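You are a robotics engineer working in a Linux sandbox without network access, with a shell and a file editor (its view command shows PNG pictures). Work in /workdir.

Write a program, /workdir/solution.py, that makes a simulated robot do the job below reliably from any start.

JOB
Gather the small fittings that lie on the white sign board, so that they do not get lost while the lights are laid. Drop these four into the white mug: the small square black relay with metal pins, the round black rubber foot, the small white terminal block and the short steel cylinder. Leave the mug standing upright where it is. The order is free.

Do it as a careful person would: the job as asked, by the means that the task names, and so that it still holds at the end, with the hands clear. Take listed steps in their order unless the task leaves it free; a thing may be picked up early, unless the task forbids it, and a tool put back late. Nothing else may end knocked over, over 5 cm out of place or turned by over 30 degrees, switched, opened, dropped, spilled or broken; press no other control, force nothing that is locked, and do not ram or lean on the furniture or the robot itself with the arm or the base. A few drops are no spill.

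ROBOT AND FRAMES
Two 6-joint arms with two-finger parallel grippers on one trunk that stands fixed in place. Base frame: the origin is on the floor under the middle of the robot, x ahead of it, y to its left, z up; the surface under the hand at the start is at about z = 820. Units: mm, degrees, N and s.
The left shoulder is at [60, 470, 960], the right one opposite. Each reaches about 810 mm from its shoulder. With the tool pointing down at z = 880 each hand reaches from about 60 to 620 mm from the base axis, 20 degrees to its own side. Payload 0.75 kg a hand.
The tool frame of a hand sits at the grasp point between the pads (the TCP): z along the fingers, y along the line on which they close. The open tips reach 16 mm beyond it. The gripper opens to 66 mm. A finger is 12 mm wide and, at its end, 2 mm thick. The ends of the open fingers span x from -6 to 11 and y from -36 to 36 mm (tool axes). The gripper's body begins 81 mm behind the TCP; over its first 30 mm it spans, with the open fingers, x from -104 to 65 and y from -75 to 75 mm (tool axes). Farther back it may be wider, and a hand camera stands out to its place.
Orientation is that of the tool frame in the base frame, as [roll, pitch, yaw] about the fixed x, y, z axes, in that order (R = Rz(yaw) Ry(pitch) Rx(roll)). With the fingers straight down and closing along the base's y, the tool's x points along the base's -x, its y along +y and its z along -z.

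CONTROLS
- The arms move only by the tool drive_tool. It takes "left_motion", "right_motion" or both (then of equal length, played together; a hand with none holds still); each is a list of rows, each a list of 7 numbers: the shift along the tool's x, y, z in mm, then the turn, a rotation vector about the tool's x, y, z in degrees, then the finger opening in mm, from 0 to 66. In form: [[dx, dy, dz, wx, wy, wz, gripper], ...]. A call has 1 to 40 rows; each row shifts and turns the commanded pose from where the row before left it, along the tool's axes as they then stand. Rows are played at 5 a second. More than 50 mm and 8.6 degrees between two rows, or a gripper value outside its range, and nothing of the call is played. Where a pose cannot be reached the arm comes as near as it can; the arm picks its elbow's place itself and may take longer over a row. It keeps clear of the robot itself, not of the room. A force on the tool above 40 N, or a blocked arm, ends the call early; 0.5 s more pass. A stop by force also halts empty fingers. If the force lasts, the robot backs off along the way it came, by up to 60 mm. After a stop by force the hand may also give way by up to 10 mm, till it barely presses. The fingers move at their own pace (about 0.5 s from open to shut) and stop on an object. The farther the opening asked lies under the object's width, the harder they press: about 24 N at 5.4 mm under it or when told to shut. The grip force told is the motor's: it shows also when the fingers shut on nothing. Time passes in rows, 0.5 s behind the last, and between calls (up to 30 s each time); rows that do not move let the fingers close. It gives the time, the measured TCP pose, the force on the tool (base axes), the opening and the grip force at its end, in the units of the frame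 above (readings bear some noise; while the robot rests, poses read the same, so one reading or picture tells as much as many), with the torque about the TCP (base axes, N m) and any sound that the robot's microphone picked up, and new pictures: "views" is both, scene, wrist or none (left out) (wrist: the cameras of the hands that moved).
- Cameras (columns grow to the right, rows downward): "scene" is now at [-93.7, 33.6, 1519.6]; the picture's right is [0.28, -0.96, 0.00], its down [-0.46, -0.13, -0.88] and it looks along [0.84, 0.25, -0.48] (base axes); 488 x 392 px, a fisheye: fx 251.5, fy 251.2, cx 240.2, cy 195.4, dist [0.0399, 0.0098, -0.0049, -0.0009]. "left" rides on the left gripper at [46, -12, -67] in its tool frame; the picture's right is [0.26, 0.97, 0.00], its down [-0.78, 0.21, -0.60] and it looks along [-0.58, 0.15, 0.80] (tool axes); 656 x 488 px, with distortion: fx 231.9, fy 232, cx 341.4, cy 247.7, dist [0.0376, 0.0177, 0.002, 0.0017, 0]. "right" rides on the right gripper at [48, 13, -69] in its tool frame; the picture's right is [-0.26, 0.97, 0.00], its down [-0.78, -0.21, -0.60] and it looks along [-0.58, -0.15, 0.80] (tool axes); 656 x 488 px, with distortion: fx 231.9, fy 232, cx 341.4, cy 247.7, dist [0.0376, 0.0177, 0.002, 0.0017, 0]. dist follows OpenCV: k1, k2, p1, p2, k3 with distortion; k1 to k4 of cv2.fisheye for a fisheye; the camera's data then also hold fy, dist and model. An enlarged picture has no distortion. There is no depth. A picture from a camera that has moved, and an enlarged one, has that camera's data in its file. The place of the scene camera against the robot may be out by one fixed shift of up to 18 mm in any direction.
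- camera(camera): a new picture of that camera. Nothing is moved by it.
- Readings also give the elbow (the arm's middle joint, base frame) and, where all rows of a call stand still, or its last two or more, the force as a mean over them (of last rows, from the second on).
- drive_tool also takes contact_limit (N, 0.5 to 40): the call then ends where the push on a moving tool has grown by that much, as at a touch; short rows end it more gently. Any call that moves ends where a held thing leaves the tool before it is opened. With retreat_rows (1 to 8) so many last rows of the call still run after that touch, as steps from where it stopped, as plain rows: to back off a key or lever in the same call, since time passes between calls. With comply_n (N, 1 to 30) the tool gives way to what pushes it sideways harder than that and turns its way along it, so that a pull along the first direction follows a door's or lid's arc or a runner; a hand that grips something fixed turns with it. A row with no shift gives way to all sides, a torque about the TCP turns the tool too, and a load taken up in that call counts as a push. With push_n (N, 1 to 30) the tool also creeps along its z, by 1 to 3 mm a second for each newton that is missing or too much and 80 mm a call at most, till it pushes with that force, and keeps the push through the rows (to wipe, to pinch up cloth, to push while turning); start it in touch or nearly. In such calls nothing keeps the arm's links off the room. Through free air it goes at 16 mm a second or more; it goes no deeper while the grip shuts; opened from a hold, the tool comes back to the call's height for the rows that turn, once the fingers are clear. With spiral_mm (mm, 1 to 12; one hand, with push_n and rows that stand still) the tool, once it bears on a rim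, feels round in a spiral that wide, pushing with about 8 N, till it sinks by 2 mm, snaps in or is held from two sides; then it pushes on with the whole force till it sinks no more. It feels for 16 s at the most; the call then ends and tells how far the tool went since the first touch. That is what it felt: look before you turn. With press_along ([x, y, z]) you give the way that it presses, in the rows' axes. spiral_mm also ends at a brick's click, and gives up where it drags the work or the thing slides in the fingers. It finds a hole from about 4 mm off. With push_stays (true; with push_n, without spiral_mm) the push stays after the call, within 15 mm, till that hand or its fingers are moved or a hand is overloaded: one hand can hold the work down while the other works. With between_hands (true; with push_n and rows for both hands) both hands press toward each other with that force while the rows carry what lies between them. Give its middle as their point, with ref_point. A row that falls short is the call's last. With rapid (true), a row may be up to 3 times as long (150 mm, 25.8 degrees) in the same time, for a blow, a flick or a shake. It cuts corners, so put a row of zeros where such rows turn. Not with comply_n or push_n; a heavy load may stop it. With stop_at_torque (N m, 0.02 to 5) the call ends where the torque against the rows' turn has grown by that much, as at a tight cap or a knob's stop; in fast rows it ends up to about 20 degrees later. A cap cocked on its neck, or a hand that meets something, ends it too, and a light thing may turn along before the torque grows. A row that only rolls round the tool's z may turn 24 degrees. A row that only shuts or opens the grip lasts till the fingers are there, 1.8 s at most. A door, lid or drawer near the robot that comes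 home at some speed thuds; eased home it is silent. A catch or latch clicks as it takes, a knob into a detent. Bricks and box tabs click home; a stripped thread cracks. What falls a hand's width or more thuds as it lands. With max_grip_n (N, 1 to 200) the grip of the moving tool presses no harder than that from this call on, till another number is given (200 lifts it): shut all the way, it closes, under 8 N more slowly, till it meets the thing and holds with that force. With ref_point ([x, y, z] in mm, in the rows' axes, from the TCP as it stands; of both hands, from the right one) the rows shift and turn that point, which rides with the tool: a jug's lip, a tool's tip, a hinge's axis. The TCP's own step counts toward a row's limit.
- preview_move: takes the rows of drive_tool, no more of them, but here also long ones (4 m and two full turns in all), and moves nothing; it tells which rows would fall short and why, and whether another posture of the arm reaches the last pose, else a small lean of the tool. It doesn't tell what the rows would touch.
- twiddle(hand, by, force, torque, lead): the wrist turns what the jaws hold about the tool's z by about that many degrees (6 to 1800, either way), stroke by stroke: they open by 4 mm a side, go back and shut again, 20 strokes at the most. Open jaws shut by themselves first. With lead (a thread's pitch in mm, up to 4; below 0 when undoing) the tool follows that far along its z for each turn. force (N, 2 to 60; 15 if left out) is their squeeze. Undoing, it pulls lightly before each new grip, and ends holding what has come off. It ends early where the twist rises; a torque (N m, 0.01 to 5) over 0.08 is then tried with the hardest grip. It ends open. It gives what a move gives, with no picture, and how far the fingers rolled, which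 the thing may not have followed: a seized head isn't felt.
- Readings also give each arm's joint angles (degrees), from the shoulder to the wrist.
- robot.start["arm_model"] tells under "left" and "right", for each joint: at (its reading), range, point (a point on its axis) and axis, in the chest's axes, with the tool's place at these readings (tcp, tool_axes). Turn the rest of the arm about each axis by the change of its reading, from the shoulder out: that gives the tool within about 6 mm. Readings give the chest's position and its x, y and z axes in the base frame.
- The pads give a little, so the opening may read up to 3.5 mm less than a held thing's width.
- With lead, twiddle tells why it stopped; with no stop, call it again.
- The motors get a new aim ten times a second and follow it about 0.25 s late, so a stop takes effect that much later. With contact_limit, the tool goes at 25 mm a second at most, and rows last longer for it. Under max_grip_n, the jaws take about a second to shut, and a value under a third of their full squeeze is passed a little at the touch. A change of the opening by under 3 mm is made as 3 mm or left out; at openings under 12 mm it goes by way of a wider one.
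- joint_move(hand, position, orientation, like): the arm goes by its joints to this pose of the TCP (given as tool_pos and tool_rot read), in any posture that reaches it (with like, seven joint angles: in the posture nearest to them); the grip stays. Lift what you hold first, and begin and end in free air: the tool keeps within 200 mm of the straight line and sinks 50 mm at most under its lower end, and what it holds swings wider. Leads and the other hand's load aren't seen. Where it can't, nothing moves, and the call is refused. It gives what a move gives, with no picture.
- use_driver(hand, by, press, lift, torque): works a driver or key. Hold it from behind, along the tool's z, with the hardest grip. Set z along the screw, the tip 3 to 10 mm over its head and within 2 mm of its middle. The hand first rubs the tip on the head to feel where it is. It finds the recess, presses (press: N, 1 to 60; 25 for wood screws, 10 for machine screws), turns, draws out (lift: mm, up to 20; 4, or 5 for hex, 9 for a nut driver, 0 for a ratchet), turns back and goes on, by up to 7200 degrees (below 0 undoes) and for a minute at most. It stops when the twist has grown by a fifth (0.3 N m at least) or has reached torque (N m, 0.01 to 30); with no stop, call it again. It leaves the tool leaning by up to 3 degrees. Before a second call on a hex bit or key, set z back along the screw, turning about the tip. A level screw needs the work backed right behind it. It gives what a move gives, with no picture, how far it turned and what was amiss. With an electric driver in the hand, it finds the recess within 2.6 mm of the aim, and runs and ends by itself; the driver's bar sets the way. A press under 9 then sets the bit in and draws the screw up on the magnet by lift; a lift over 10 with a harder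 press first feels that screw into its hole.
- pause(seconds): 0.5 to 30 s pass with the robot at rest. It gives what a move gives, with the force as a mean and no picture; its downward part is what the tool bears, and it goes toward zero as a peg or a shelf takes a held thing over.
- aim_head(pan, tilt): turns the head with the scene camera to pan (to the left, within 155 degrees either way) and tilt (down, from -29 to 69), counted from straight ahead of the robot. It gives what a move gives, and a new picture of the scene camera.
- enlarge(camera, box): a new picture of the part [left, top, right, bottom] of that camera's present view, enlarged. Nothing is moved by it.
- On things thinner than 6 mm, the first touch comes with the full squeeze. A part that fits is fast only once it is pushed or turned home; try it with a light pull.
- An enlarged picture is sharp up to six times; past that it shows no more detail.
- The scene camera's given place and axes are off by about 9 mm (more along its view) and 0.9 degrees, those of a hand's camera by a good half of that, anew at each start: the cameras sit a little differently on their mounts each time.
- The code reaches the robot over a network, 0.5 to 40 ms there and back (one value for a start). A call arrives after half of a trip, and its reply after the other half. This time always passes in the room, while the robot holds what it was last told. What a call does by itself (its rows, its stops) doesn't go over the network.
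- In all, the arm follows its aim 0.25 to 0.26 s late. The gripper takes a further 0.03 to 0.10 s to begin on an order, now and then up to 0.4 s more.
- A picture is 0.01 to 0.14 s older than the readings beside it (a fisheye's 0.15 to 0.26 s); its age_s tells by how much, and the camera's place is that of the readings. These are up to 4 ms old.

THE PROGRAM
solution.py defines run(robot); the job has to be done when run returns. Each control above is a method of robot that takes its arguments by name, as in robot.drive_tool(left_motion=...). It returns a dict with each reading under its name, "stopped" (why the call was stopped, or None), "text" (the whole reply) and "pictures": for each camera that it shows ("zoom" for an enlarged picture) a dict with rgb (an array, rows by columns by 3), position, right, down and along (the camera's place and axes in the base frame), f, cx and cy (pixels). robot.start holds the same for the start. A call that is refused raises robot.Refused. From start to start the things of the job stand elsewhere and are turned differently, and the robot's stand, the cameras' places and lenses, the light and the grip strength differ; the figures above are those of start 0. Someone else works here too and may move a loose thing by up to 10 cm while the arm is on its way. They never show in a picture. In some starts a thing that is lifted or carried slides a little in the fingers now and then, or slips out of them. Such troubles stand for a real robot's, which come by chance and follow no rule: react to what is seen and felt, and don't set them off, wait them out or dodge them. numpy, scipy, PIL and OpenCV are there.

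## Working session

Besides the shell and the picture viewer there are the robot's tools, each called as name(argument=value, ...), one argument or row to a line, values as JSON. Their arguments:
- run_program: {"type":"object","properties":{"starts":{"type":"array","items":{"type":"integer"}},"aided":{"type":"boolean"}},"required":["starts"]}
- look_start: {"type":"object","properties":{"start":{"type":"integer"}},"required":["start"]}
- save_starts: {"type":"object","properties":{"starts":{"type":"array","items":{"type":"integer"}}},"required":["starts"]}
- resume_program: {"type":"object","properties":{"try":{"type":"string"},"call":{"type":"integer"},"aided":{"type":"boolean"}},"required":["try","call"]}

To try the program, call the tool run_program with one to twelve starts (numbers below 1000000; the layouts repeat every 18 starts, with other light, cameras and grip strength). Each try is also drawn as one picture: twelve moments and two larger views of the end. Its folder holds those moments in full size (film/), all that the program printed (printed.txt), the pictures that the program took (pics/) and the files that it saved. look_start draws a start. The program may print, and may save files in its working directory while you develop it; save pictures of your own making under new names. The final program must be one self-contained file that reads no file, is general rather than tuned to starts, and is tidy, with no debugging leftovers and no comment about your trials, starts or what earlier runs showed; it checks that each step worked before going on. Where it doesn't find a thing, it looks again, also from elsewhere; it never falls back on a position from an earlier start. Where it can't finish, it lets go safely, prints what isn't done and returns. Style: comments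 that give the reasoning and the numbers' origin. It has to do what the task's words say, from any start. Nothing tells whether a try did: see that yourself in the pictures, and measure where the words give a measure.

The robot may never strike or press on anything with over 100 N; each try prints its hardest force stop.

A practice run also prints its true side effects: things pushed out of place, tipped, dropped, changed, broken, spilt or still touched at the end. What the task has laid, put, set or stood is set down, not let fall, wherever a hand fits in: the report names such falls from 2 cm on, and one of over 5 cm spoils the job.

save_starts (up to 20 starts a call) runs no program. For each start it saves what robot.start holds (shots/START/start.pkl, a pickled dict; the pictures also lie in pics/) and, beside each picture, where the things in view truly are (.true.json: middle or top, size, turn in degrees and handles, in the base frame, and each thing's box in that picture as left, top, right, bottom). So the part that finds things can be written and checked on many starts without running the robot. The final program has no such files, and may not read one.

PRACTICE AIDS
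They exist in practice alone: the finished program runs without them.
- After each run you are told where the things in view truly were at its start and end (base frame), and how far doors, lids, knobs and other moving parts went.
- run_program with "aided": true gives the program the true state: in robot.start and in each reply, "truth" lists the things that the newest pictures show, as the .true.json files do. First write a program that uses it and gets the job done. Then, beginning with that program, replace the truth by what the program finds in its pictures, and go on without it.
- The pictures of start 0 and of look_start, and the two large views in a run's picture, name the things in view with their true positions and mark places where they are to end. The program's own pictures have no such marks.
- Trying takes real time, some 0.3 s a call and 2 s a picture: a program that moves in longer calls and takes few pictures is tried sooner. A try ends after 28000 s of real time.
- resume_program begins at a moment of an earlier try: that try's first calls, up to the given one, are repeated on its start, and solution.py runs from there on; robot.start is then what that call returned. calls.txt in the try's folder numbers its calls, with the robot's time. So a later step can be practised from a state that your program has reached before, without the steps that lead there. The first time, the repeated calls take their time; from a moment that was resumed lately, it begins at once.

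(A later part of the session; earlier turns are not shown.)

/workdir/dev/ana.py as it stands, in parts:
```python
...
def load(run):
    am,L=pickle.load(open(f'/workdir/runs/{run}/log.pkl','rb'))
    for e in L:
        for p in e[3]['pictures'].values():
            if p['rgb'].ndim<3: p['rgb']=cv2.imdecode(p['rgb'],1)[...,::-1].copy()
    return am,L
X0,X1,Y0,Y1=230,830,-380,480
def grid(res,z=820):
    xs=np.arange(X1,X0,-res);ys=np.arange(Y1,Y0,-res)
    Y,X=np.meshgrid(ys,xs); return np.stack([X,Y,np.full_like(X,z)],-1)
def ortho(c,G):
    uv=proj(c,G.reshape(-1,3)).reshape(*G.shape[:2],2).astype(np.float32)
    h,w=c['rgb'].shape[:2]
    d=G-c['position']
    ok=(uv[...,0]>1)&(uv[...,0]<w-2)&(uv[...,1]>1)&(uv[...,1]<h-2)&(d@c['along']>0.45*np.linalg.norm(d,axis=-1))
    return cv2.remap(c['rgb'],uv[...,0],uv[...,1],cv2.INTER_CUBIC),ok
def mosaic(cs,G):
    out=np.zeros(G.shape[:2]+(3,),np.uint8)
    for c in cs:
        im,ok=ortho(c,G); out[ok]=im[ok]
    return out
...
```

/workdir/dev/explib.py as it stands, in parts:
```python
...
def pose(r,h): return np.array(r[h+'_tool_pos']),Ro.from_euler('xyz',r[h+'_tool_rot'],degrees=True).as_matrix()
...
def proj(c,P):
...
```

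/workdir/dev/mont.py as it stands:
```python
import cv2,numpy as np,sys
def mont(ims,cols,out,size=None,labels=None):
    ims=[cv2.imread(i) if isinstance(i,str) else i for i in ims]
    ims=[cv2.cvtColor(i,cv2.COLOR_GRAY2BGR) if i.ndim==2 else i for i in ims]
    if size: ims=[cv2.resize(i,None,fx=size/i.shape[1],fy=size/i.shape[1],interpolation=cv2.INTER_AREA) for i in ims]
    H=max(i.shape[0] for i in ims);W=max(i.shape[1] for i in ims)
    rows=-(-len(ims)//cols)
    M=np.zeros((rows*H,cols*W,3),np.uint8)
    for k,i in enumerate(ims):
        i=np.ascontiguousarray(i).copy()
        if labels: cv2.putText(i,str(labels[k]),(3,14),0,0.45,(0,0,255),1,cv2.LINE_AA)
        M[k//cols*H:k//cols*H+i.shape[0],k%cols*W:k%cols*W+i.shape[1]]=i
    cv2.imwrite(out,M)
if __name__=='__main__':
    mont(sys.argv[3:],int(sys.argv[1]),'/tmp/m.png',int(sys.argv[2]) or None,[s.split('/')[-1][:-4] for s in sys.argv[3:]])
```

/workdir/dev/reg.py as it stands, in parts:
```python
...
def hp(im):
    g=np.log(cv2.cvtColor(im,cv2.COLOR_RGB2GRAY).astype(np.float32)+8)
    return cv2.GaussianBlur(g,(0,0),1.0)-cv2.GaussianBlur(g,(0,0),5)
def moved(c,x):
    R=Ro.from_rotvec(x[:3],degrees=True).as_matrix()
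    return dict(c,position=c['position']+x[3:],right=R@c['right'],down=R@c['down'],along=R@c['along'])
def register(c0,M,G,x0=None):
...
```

```bash
cd /workdir/dev; cat > kin.py <<'E'
from ana import *
J=[0,1,3,4,5,6]
class Kin:
    def __init__(s,m,chest=np.array([0,0,960.])):
        s.at=np.array(m['at'])[J];s.pt=np.array(m['point'])[J]+chest;s.ax=np.array(m['axis'])[J];s.ax/=np.linalg.norm(s.ax,axis=1)[:,None]
        s.p=np.array(m['tcp'])+chest;s.R=Ro.from_matrix(np.array(m['tool_axes']).T).as_matrix()
    def fk(s,q):
        R=np.eye(3);t=np.zeros(3);A=[];P=[]
        for a,p,d in zip(s.ax,s.pt,np.radians(q-s.at)):
            A.append(R@a);P.append(R@p+t)
            Q=Ro.from_rotvec(a*d).as_matrix();t=R@(p-Q@p)+t;R=R@Q
        p=R@s.p+t;A=np.array(A)
        return p,R@s.R,np.vstack([np.cross(A,p-np.array(P)).T*np.pi/180,A.T])
    def ik(s,p,R,q):
        q=q.copy()
        for _ in range(20):
            a,B,Jm=s.fk(q);q+=np.linalg.solve(Jm,np.r_[p-a,Ro.from_matrix(R@B.T).as_rotvec(degrees=True)])
        return q
if __name__=='__main__':
  np.set_printoptions(precision=2)
  for run in ['003_start3']:
    am,L=load(run)
    for h in ['right']:
        K=Kin(am[h]);qp=None
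        for e in L:
            if h+'_motion' not in e[2]: continue
            r=e[3];q=np.array(r[h+'_joint angles'])[J];p,R=pose(r,h);a,B,Jm=K.fk(q)
            qc=K.ik(*e[4][h],q)
            Jr=Jm.copy();Jr[:3]*=180/np.pi/1000
            tau=Jr.T@np.r_[r[h+'_contact_force'],r[h+'_moment']]
            dq=K.ik(p,R,q)
            print('fkerr %.1f'%np.linalg.norm(a-p),'move',(qc-qp if qp is not None else qc*0).round(),'lag',qc-dq,'tau',tau);qp=qc
E
python3 kin.py
```

```text
fkerr 0.1 move [ 0. -0.  0. -0.  0. -0.] lag [ 0.48  0.25 -1.15 -0.   -0.   -0.19] tau [-0.08  1.36  5.07  0.09  2.95  0.05]
fkerr 0.2 move [ -0.   3.   9.  -0. -11.  -0.] lag [ 0.13 -0.04  0.25 -0.   -0.51 -0.15] tau [-0.27 -1.92 -2.34 -0.06 -0.28  0.07]
fkerr 0.4 move [ 0. -3. -9.  0. 11.  0.] lag [ 0.12 -2.15 -0.68  0.01  0.34  0.15] tau [ 0.28  2.71  2.23  0.21 -0.28  0.04]
fkerr 0.4 move [  0.   0.  -0.  -0.  -0. -30.] lag [ 0.1  -1.81 -0.43 -0.1  -0.   -0.28] tau [-0.03  1.38 -0.43 -0.11 -1.3   0.02]
fkerr 0.5 move [-0. -0.  0.  0. -0. 60.] lag [-0.05 -1.65 -0.5   0.19 -0.14  0.37] tau [ 0.07  2.1   1.91 -0.06 -0.23 -0.07]
fkerr 0.5 move [  0.  10. -11.  -0.  16. -30.] lag [ 0.22 -0.07 -0.88 -0.1   0.45 -0.36] tau [-0.52  1.13  4.92 -0.15  2.36  0.02]
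fkerr 0.3 move [ -0. -19.  23.   0. -33.  -0.] lag [-0.03 -1.69  0.16  0.09 -0.47  0.05] tau [-0.35 -0.27 -4.39 -0.05 -2.56  0.06]
fkerr 0.4 move [ 15.  31. -41.  -0.  25.   0.] lag [ 0.03  0.02 -1.55  0.29  0.62 -0.56] tau [-0.54  1.7   5.81 -0.32  3.64  0.05]
fkerr 0.5 move [  0.   1.  10.  -0. -11.  -0.] lag [ 0.06 -0.07 -0.14  0.1  -0.29 -0.14] tau [ 0.11 -2.69 -2.35 -0.01 -0.27  0.05]
fkerr 0.6 move [  6.  10. -24.   0.   4.   0.] lag [ 0.44  0.28 -2.08  0.07  0.8   0.2 ] tau [-0.49  2.34  6.49 -0.21  4.66  0.  ]
fkerr 0.9 move [ -6.   1.  -0.   0. -11.  -0.] lag [-0.14  0.05 -1.56  0.2  -0.3   0.27] tau [ 0.12  2.94  6.79  0.04  5.06 -0.02]
fkerr 0.5 move [ -0.  -7.  18.   0. -21.  -0.] lag [-0.12 -2.69  0.25 -0.11 -0.66  0.04] tau [ 0.44 -0.09 -5.49  0.03 -3.97 -0.05]
fkerr 0.6 move [-11. -11.   9.  -0.  22.   0.] lag [-0.32 -2.6   0.47 -0.08  0.13 -0.16] tau [ 0.08 -0.08 -5.41  0.19 -4.29  0.06]
fkerr 0.5 move [  0.   7. -11.  -0.  14. -45.] lag [ 0.31 -0.27 -0.99 -0.43  0.56 -0.32] tau [-0.18  1.95  5.99  0.05  3.66  0.04]
fkerr 0.3 move [-0. -0.  0.  0. -0. 90.] lag [ 0.07 -0.56 -0.35  0.15  0.06  0.4 ] tau [-0.27 -1.03 -0.2  -0.01  0.61 -0.01]
fkerr 0.5 move [ 0. -0.  0.  0. -0. 35.] lag [ 0.07 -0.62 -0.34  0.11  0.36  0.39] tau [ 0.05 -1.58 -1.51 -0.11 -0.38 -0.08]
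fkerr 0.3 move [-20.  -8.  13.  -0.  -4. -80.] lag [-0.16 -2.38  0.2  -0.01 -0.22 -0.21] tau [ 0.35 -0.66 -5.65  0.2  -3.65  0.04]
fkerr 0.6 move [ -0.   5.  12.  -0. -17.  -0.] lag [-0.1  -0.07  0.09 -0.   -0.32 -0.05] tau [ 0.64 -2.51 -2.65  0.3  -0.55  0.01]
fkerr 0.8 move [  0.  -5. -12.   0.  17.   0.] lag [-0.09 -2.21 -1.09 -0.    0.6  -0.04] tau [ 0.25  2.88  1.97  0.15 -0.27  0.02]
fkerr 0.5 move [-30. -30.  24.  -0.   6.  -6.] lag [-0.19 -2.19  0.41  0.04  0.57  0.21] tau [ 0.12  0.03 -3.59  0.08 -2.64  0.06]
fkerr 0.3 move [ 68.  24. -27.   0.   3.  68.] lag [ 0.09  0.35 -1.54 -0.11  0.56  0.19] tau [-0.29  1.67  5.29 -0.17  2.74 -0.04]
fkerr 0.7 move [  0.   0.  -0.  -0.   0. -90.] lag [-0.08 -0.45 -0.37  0.2  -0.19 -0.67] tau [0.05 0.34 2.53 0.06 1.81 0.01]
fkerr 0.6 move [-14.  16. -14.  33.  25.  84.] lag [-0.22 -0.67  0.21  0.34 -0.24  0.29] tau [-0.51 -1.54 -2.08  0.51 -0.39  0.04]
fkerr 0.3 move [-0.  0.  0. -0.  0. -0.] lag [-0.06 -0.65 -0.08  0.15 -0.02  0.31] tau [-0.5  -1.31 -2.01  0.46 -0.59  0.01]
fkerr 0.6 move [ 14. -16.  14. -33. -25. -84.] lag [ 0.16 -2.2   0.23 -0.22 -0.18 -0.56] tau [-0.2  -0.75 -5.35  0.1  -3.38  0.06]
fkerr 0.3 move [ 19.  -8.  20. -43. -15. 118.] lag [ 0.1   0.11 -0.68 -0.32  0.51  0.38] tau [-1.19 -0.46  1.85  0.37  1.31 -0.  ]
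```

```bash
cd /workdir/dev; cat > tips.py <<'E'
from ana import *
ims=[]
for s in (2,6,9):
    d=pickle.load(open(f'/workdir/shots/{s}/start.pkl','rb'))
    for h in ('left','right'):
        c=d['pictures'][h];p,R=pose(d,h)
        print(h,R.T@(c['position']-p),R.T@c['along']*100,d[h+'_width'])
        for sg in (-1,1):
            # the finger's inner face, seen square on: 4 px per mm
            z,x=np.meshgrid(np.arange(30,-60,-.25),np.arange(-40,40,.25),indexing='ij')
            G=p+np.stack([x,np.full_like(x,sg*33),z],-1)@R.T
            im,_=ortho(c,G); im=((im/255.)**0.5*255).astype(np.uint8)[...,::-1].copy()
            for zz in (16,0,-20,-40): cv2.line(im,(0,(30-zz)*4),(320,(30-zz)*4),(0,255,0),1)
            for xx in (-6,6): cv2.line(im,((xx+40)*4,0),((xx+40)*4,360),(0,0,255),1)
            ims.append(im)
mont(ims,4,'/tmp/m.png')
E
python3 tips.py
```

```text
left [ 47.6 -12.5 -68.2] [-57.7  15.2  80.2] 65.9
right [ 49.8  11.4 -69.9] [-57.7 -15.3  80.2] 65.9
left [ 47.8 -12.7 -68.2] [-57.6  15.3  80.3] 66.0
right [ 47.5  15.  -70.1] [-57.6 -15.3  80.3] 66.0
left [ 48.3 -13.  -68.5] [-57.6  15.4  80.3] 65.9
right [ 45.8  12.2 -69.9] [-57.6 -15.2  80.3] 65.9
```

View /tmp/m.png

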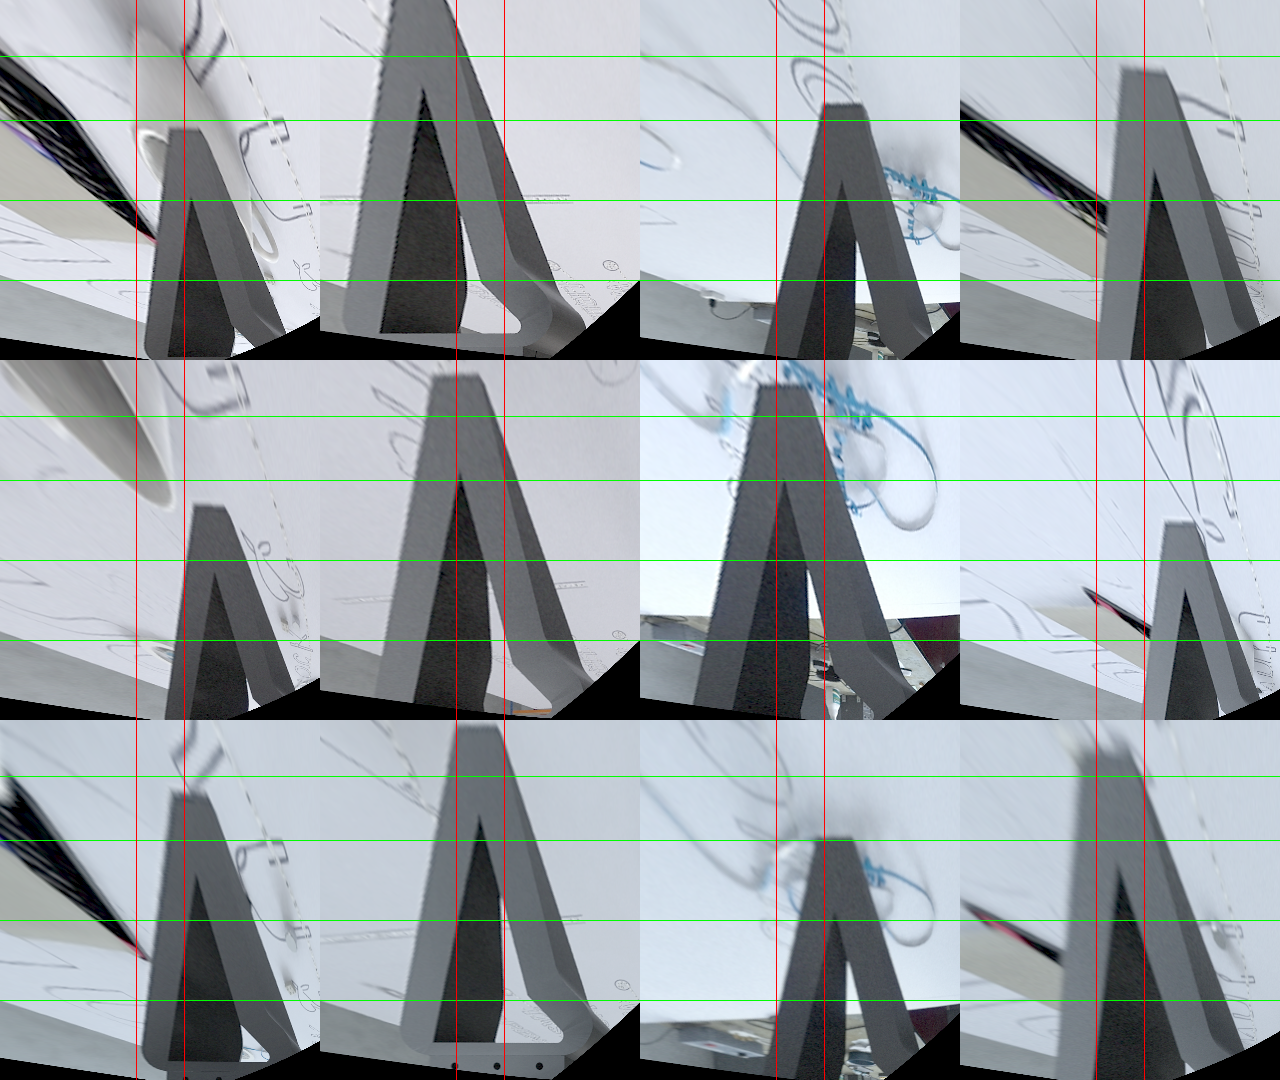

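```bash
cd /workdir/dev; cat > tips2.py <<'E'
from ana import *
from scipy.ndimage import map_coordinates
def sdf(c):
    g=cv2.GaussianBlur(cv2.cvtColor(c['rgb'],cv2.COLOR_RGB2GRAY),(0,0),0.7)
    lo,hi=np.median(g[330:420,:120]),np.percentile(g[150:330,200:480],70)
    m=(g<0.5*(min(lo,60)+hi)).astype(np.uint8); m=cv2.morphologyEx(m,cv2.MORPH_OPEN,np.ones((3,3),np.uint8))
    return cv2.distanceTransform(1-m,cv2.DIST_L2,5)-cv2.distanceTransform(m,cv2.DIST_L2,5)-(0.5-m)
def outline(x0,x1,sl):
    e=[(x,16) for x in np.linspace(x0+1,x1-1,8)]+[(x0-sl*s,16-s) for s in np.linspace(1,22,10)]
    return np.array([(x,y,z) for y in (-33,33) for x,z in e])
D=[]
for s in range(18):
    d=pickle.load(open(f'/workdir/shots/{s}/start.pkl','rb'))
    for h in ('left','right'):
        c=d['pictures'][h];p,R=pose(d,h);F=sdf(c)
        def res(x,o):
            P=p+(o-x[:3])@R.T;uv=proj(c,P.reshape(-1,3))
            return map_coordinates(F,uv[:,::-1].T,order=1)
        o=outline(-3.7,6.3,0.15)
        g=np.stack(np.meshgrid(*[np.arange(-12,12.1,1.5)]*3),-1).reshape(-1,3)
        uv=proj(c,(p+(o[None]-g[:,None])@R.T).reshape(-1,3))
        cost=np.minimum(abs(map_coordinates(F,uv[:,::-1].T,order=1)),6).reshape(len(g),-1).mean(1)
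        x=g[cost.argmin()]
        r=least_squares(lambda x:res(x,outline(-3.7,6.3,x[3])),np.r_[x,.15],loss='cauchy',f_scale=1,diff_step=None,x_scale=[1,1,1,.02])
        print(s,h,r.x[:3],round(r.x[3],3),round(np.abs(r.fun).mean(),2));D.append(r.x)
        if s in (2,6,9):
            ims=globals().setdefault('ims',[])
            c2=dict(c,position=c['position']+R@r.x[:3])
            for sg in (-1,1):
                z,x=np.meshgrid(np.arange(24,-60,-.25),np.arange(-40,40,.25),indexing='ij')
                im,_=ortho(c2,p+np.stack([x,np.full_like(x,sg*33),z],-1)@R.T); im=((im/255.)**0.5*255).astype(np.uint8)[...,::-1].copy()
                for zz in (16,0,-20,-40): cv2.line(im,(0,(24-zz)*4),(320,(24-zz)*4),(0,255,0),1)
                for xx in (-10,0,10,20): cv2.line(im,((xx+40)*4,0),((xx+40)*4,360),(0,0,255),1)
                ims.append(im)
np.set_printoptions(precision=3);print(np.mean(D,0),np.median(D,0),np.std(D,0));mont(ims[:8],4,'/tmp/m.png')
E
python3 tips2.py
```

```text
0 left [  4.   -3.9 -14.7] 0.196 0.54
0 right [-7.3 -2.6 -0.5] 0.205 0.35
1 left [ 0.1 -0.7 -1.5] 0.186 0.54
1 right [2.3 0.1 6.4] 0.187 0.59
2 left [ 8.7  6.3 -3. ] 0.125 0.5
2 right [-7.3  1.4  9. ] 0.126 0.61
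3 left [-1.8 -0.1  4.2] 0.176 0.32
3 right [-4.2 -4.5  1. ] 0.153 0.42
4 left [  2.4  -7.6 -11.1] 0.179 0.55
4 right [-8.7 -3.9  7. ] 0.158 0.85
5 left [-11.7   3.4   4.7] 0.196 0.34
5 right [-4.2  2.8  5. ] 0.195 0.45
6 left [0.1 6.3 2.9] 0.156 0.15
6 right [-1.  -6.8  4.3] 0.133 0.41
7 left [-1.8 -3.  -7.4] 0.18 1.13
7 right [-0.7 -0.7 -0.6] 0.169 0.35
8 left [-5.3 -2.5  5.6] 0.248 1.0
8 right [-6.3  2.5  0.5] 0.225 0.7
9 left [-0.5  2.8 -7. ] 0.156 0.28
9 right [-3.2  3.4  9.3] 0.132 0.5
10 left [ 2.   1.6 -3.7] 0.17 0.72
10 right [-7.   3.7 -0.2] 0.194 0.62
11 left [-1.  -1.8 -7.4] 0.22 0.37
11 right [-1.2 -1.  -6.5] 0.155 0.29
12 left [1.4 0.9 5.9] 0.153 0.54
12 right [-5.4 -2.4  7. ] 0.126 0.61
13 left [-3.9  2.5 -1.6] 0.167 0.52
13 right [ 4.7 -1.9  7.2] 0.271 0.72
14 left [-3.   3.8  4.3] 0.144 0.57
14 right [-5.7  4.4  1.4] 0.195 0.48
15 left [-9.7  5.7  5.9] 0.199 0.26
15 right [ 5.5  0.7 -3.9] 0.183 0.44
16 left [ 1.1 -2.6  3.4] 0.179 0.76
16 right [-7.8 -1.6  5.1] 0.222 0.61
17 left [-7.9  5.   0.9] 0.2 0.64
17 right [-10.    3.2   5.7] 0.207 0.6
[-2.622  0.365  1.042  0.18 ] [-2.433  0.356  2.101  0.18 ] [4.748 3.533 5.742 0.034]
```

View /tmp/m.png

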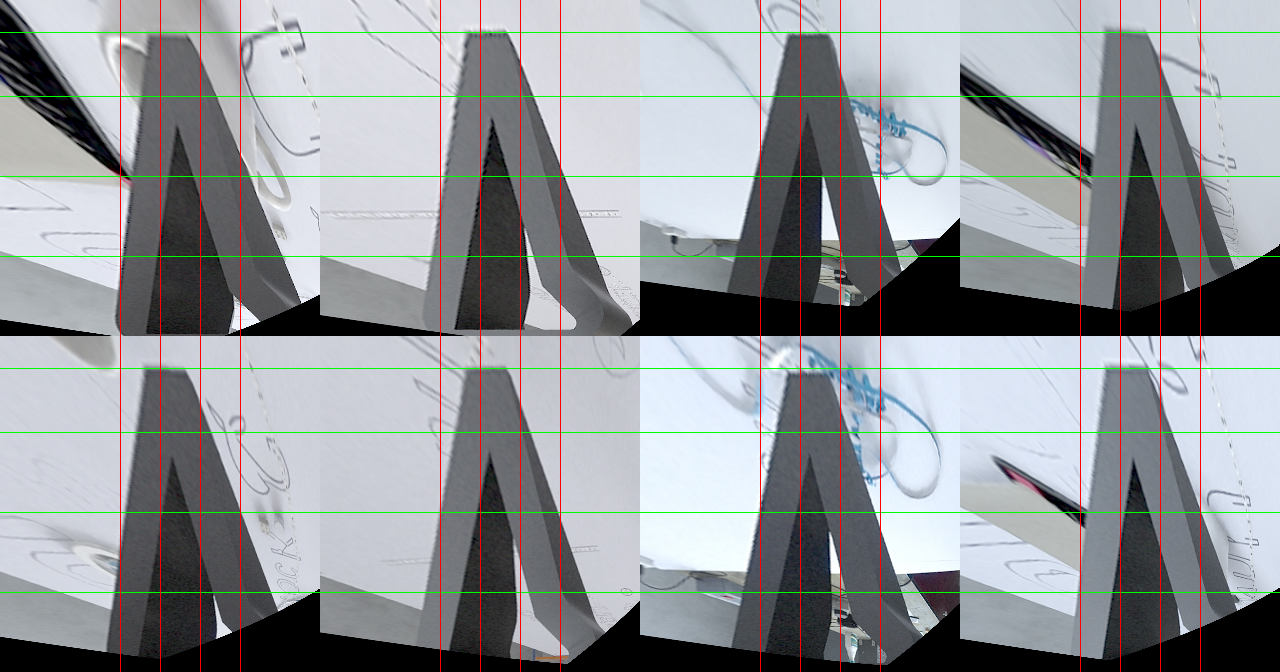

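```bash
cd /workdir/dev; cat > ba.py <<'E'
from reg import *
from kin import *
import os
marks={'003_start3':np.array([1.1,-1.1,0.3,-4,7.4,17.5]),'003_start7':np.array([0,1,-.5,-6.1,-6.3,2.2])}
def ground(c,uv,z=820):
    n=np.stack([(uv[:,0]-c['cx'])/c['f'],(uv[:,1]-c['cy'])/c.get('fy',c['f'])],-1)
    if 'dist' in c: n=cv2.undistortPointsIter(n[:,None],np.eye(3),c['dist'],None,None,(3,30,1e-8))[:,0]
    return n
def hit(c,n,z=820):
    d=n[:,:1]*c['right']+n[:,1:]*c['down']+c['along'];return c['position']+d*((z-c['position'][2])/d[:,2:])
def matches(c,M,G):
    S=4;im,ok=ortho(c,G); A=hp(im)
    g=cv2.cvtColor(im,cv2.COLOR_RGB2GRAY); ok&=cv2.medianBlur(g,11)>0.55*np.percentile(g[ok],75)
    P=[];U=[];h=18
    for r in range(h+S,A.shape[0]-h-S,16):
        for q in range(h+S,A.shape[1]-h-S,16):
            if not ok[r-h:r+h+1,q-h:q+h+1].all(): continue
            t=A[r-h:r+h+1,q-h:q+h+1]
            if t.std()<0.02: continue
            m=cv2.matchTemplate(M[r-h-S:r+h+S+1,q-h-S:q+h+S+1],t,cv2.TM_CCOEFF_NORMED); _,v,_,(a,b)=cv2.minMaxLoc(m)
            if v<0.7 or not(0<a<2*S and 0<b<2*S): continue
            da=0.5*(m[b,a-1]-m[b,a+1])/(m[b,a-1]-2*v+m[b,a+1]-1e-9);db=0.5*(m[b-1,a]-m[b+1,a])/(m[b-1,a]-2*v+m[b+1,a]-1e-9)
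            P.append([X1-(r+b+db-S),Y1-(q+a+da-S),820]);U.append(proj(c,G[r,q])[0])
    return np.array(P),np.array(U)
if not os.path.exists('/tmp/ba.pkl'):
  out={}
  for run in marks:
    am,L=load(run);cs=[moved(e[3]['pictures']['zoom'],marks[run]) for e in L if e[1]=='tile']
    G=grid(1.0);M=hp(mosaic(cs,G));obs=[]
    for e in L:
        if e[1]!='cal': continue
        h=list(e[3]['pictures'])[0];c=e[3]['pictures'][h];x=register(c,M,G)[0]
        P,U=matches(moved(c,x),M,G);c={k:v for k,v in c.items() if k!='rgb'}
        obs.append((h,pose(e[3],h),np.array(e[3][h+'_joint angles'])[J],c,ground(cs[0],proj(cs[0],P)),ground(c,U),x))
    out[run]=(am,{k:v for k,v in cs[0].items() if k!='rgb'},obs)
  pickle.dump(out,open('/tmp/ba.pkl','wb'))
np.set_printoptions(precision=1)
for run,(am,sc,obs) in pickle.load(open('/tmp/ba.pkl','rb')).items():
  K={h:Kin(am[h]) for h in am}
  Js=[K[o[0]].fk(o[2])[2] for o in obs]
  def cam(i,x,mode):
      h,(p,R),q,c=obs[i][:4];a=x[6:24] if h=='left' else x[24:42]
      if mode=='rigid': d=np.r_[a[:3]*3,a[3:6]]
      else:
          dq=a[:6].copy()
          if mode=='sag': dq[1]+=a[12]*(np.hypot(*(p[:2]-[60,470*(1 if h=='left' else -1)]))-450)/450;dq[2]+=a[13]*(q[2]-80)/90
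          pp,RR,_=K[h].fk(q+dq);p0,R0,_=K[h].fk(q);d=np.r_[pp-p0,Ro.from_matrix(RR@R0.T).as_rotvec(degrees=True)]
      D=Ro.from_rotvec(d[3:],degrees=True).as_matrix();D2=D@Ro.from_rotvec(R@a[9:12],degrees=True).as_matrix()
      return dict(c,position=p+d[:3]+D@(c['position']-p+R@a[6:9]),right=D2@c['right'],down=D2@c['down'],along=D2@c['along'])
  def r1(i,c,x):
      P=hit(moved(sc,x[:6]),obs[i][4]);d=P-c['position'];return ((np.stack([d@c['right'],d@c['down']],-1)/(d@c['along'])[:,None]-obs[i][5])*232).ravel()
  for mode in ('rigid','joint','sag'):
    pri=np.r_[[1]*3,[12]*3,([3]*6+[5]*3+[.5]*3+[2]*6)*2]
    s=least_squares(lambda x:np.concatenate([r1(i,cam(i,x,mode),x) for i in range(len(obs))]+[x/pri]),np.zeros(42),loss='soft_l1',f_scale=1,max_nfev=25);x=s.x
    print(run,mode,'med res',np.median(abs(s.fun)).round(2),'scene',x[:6],'\n L',x[6:20],'\n R',x[24:38])
    E=[]
    for i in range(len(obs)):
        c=cam(i,x,mode);y=least_squares(lambda y:r1(i,moved(c,y),x),np.zeros(6),loss='soft_l1').x
        p=obs[i][1][0];E.append(np.r_[y[:3],y[3:]+np.cross(np.radians(y[:3]),p-c['position'])])
    np.set_printoptions(precision=2);print(' rms rot,tcp',np.std(E,0),'max',np.abs(E).max(0));np.set_printoptions(precision=1)
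E
time python3 ba.py
```

```text
003_start3 rigid med res 0.84 scene [ -0.9  -0.6  -0.1 -15.4  10.1   4.3] 
 L [ 0.5  0.6  2.5  2.2 -0.4 -0.5  3.3 -1.   9.9  0.4 -0.5 -3.8 -0.   0. ] 
 R [ 1.5 -2.7  2.3 -3.7  1.6  1.2 -0.9 -0.6  3.7  0.2 -0.4  3.1  0.   0. ]
 rms rot,tcp [0.35 0.46 0.24 0.97 1.46 1.52] max [0.95 1.2  0.54 2.57 3.25 5.69]
003_start3 joint med res 0.27 scene [ -0.5  -0.1  -0.4 -10.    6.6   0.3] 
 L [ 0.8  0.3 -0.2 -1.5  1.2  3.5  0.8  0.3  3.   0.2 -0.1 -0.3  0.   0. ] 
 R [ 0.4  0.1 -0.1 -1.5  3.1  3.2 -4.2 -5.2  1.7 -0.3  0.1 -0.3  0.   0. ]
 rms rot,tcp [0.15 0.23 0.12 0.88 0.67 0.57] max [0.44 0.5  0.32 2.09 2.21 1.53]
003_start3 sag med res 0.27 scene [ -0.5  -0.1  -0.4 -10.    6.1   1. ] 
 L [ 0.8  0.3 -0.7 -1.5  1.7  3.4  0.8  0.5  4.9  0.3 -0.1 -0.3  0.6  0.4] 
 R [ 0.4  0.2 -0.5 -1.5  3.5  3.6 -3.7 -5.8  2.8 -0.3  0.  -0.8  0.2  0.3]
 rms rot,tcp [0.14 0.23 0.11 0.78 0.63 0.71] max [0.49 0.5  0.31 1.83 2.63 1.89]
003_start7 rigid med res 0.96 scene [  0.9  -0.3   0.1   2.3 -10.9 -13.2] 
 L [ 0.5  0.  -0.1  4.2 -2.  -3.2  1.5 -3.2 -6.8 -0.4 -0.6 -0.5 -0.   0. ] 
 R [-1.   1.7  0.3 -1.3 -3.6  3.4  0.2  5.7  4.9  0.9  0.3  3.5  0.   0. ]
 rms rot,tcp [0.51 0.74 0.44 2.1  1.32 2.12] max [1.21 1.97 1.09 5.8  2.94 7.5 ]
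003_start7 joint med res 0.36 scene [ 0.1  0.5  0.6  5.2 -3.1  4. ] 
 L [ 0.7 -0.1  0.1 -3.6  1.2 -0.9  0.  -3.3 -7.  -0.3 -0.3 -0.  -0.  -0. ] 
 R [ 1.7  0.1 -0.2 -3.4 -1.3  1.8  1.9  1.8 -1.6  0.5  0.5 -0.3  0.   0. ]
 rms rot,tcp [0.27 0.34 0.17 0.89 1.   1.54] max [0.74 1.32 0.58 3.16 3.01 7.63]
003_start7 sag med res 0.33 scene [ 0.1  0.6  0.6  5.8 -2.5  5.3] 
 L [ 0.6  0.3 -0.7 -3.7  1.9 -0.9  1.4 -3.1 -6.  -0.3 -0.6  0.   0.1  0.4] 
 R [ 1.7  0.9 -1.6 -3.5 -0.2  1.5  3.6  1.4 -0.4  0.4  0.1 -0.1  0.   0.6]
 rms rot,tcp [0.21 0.33 0.16 0.93 0.88 1.52] max [0.68 1.16 0.59 3.04 2.85 7.3 ]
real	3m40.905s
user	4m22.946s
sys	0m9.064s
```

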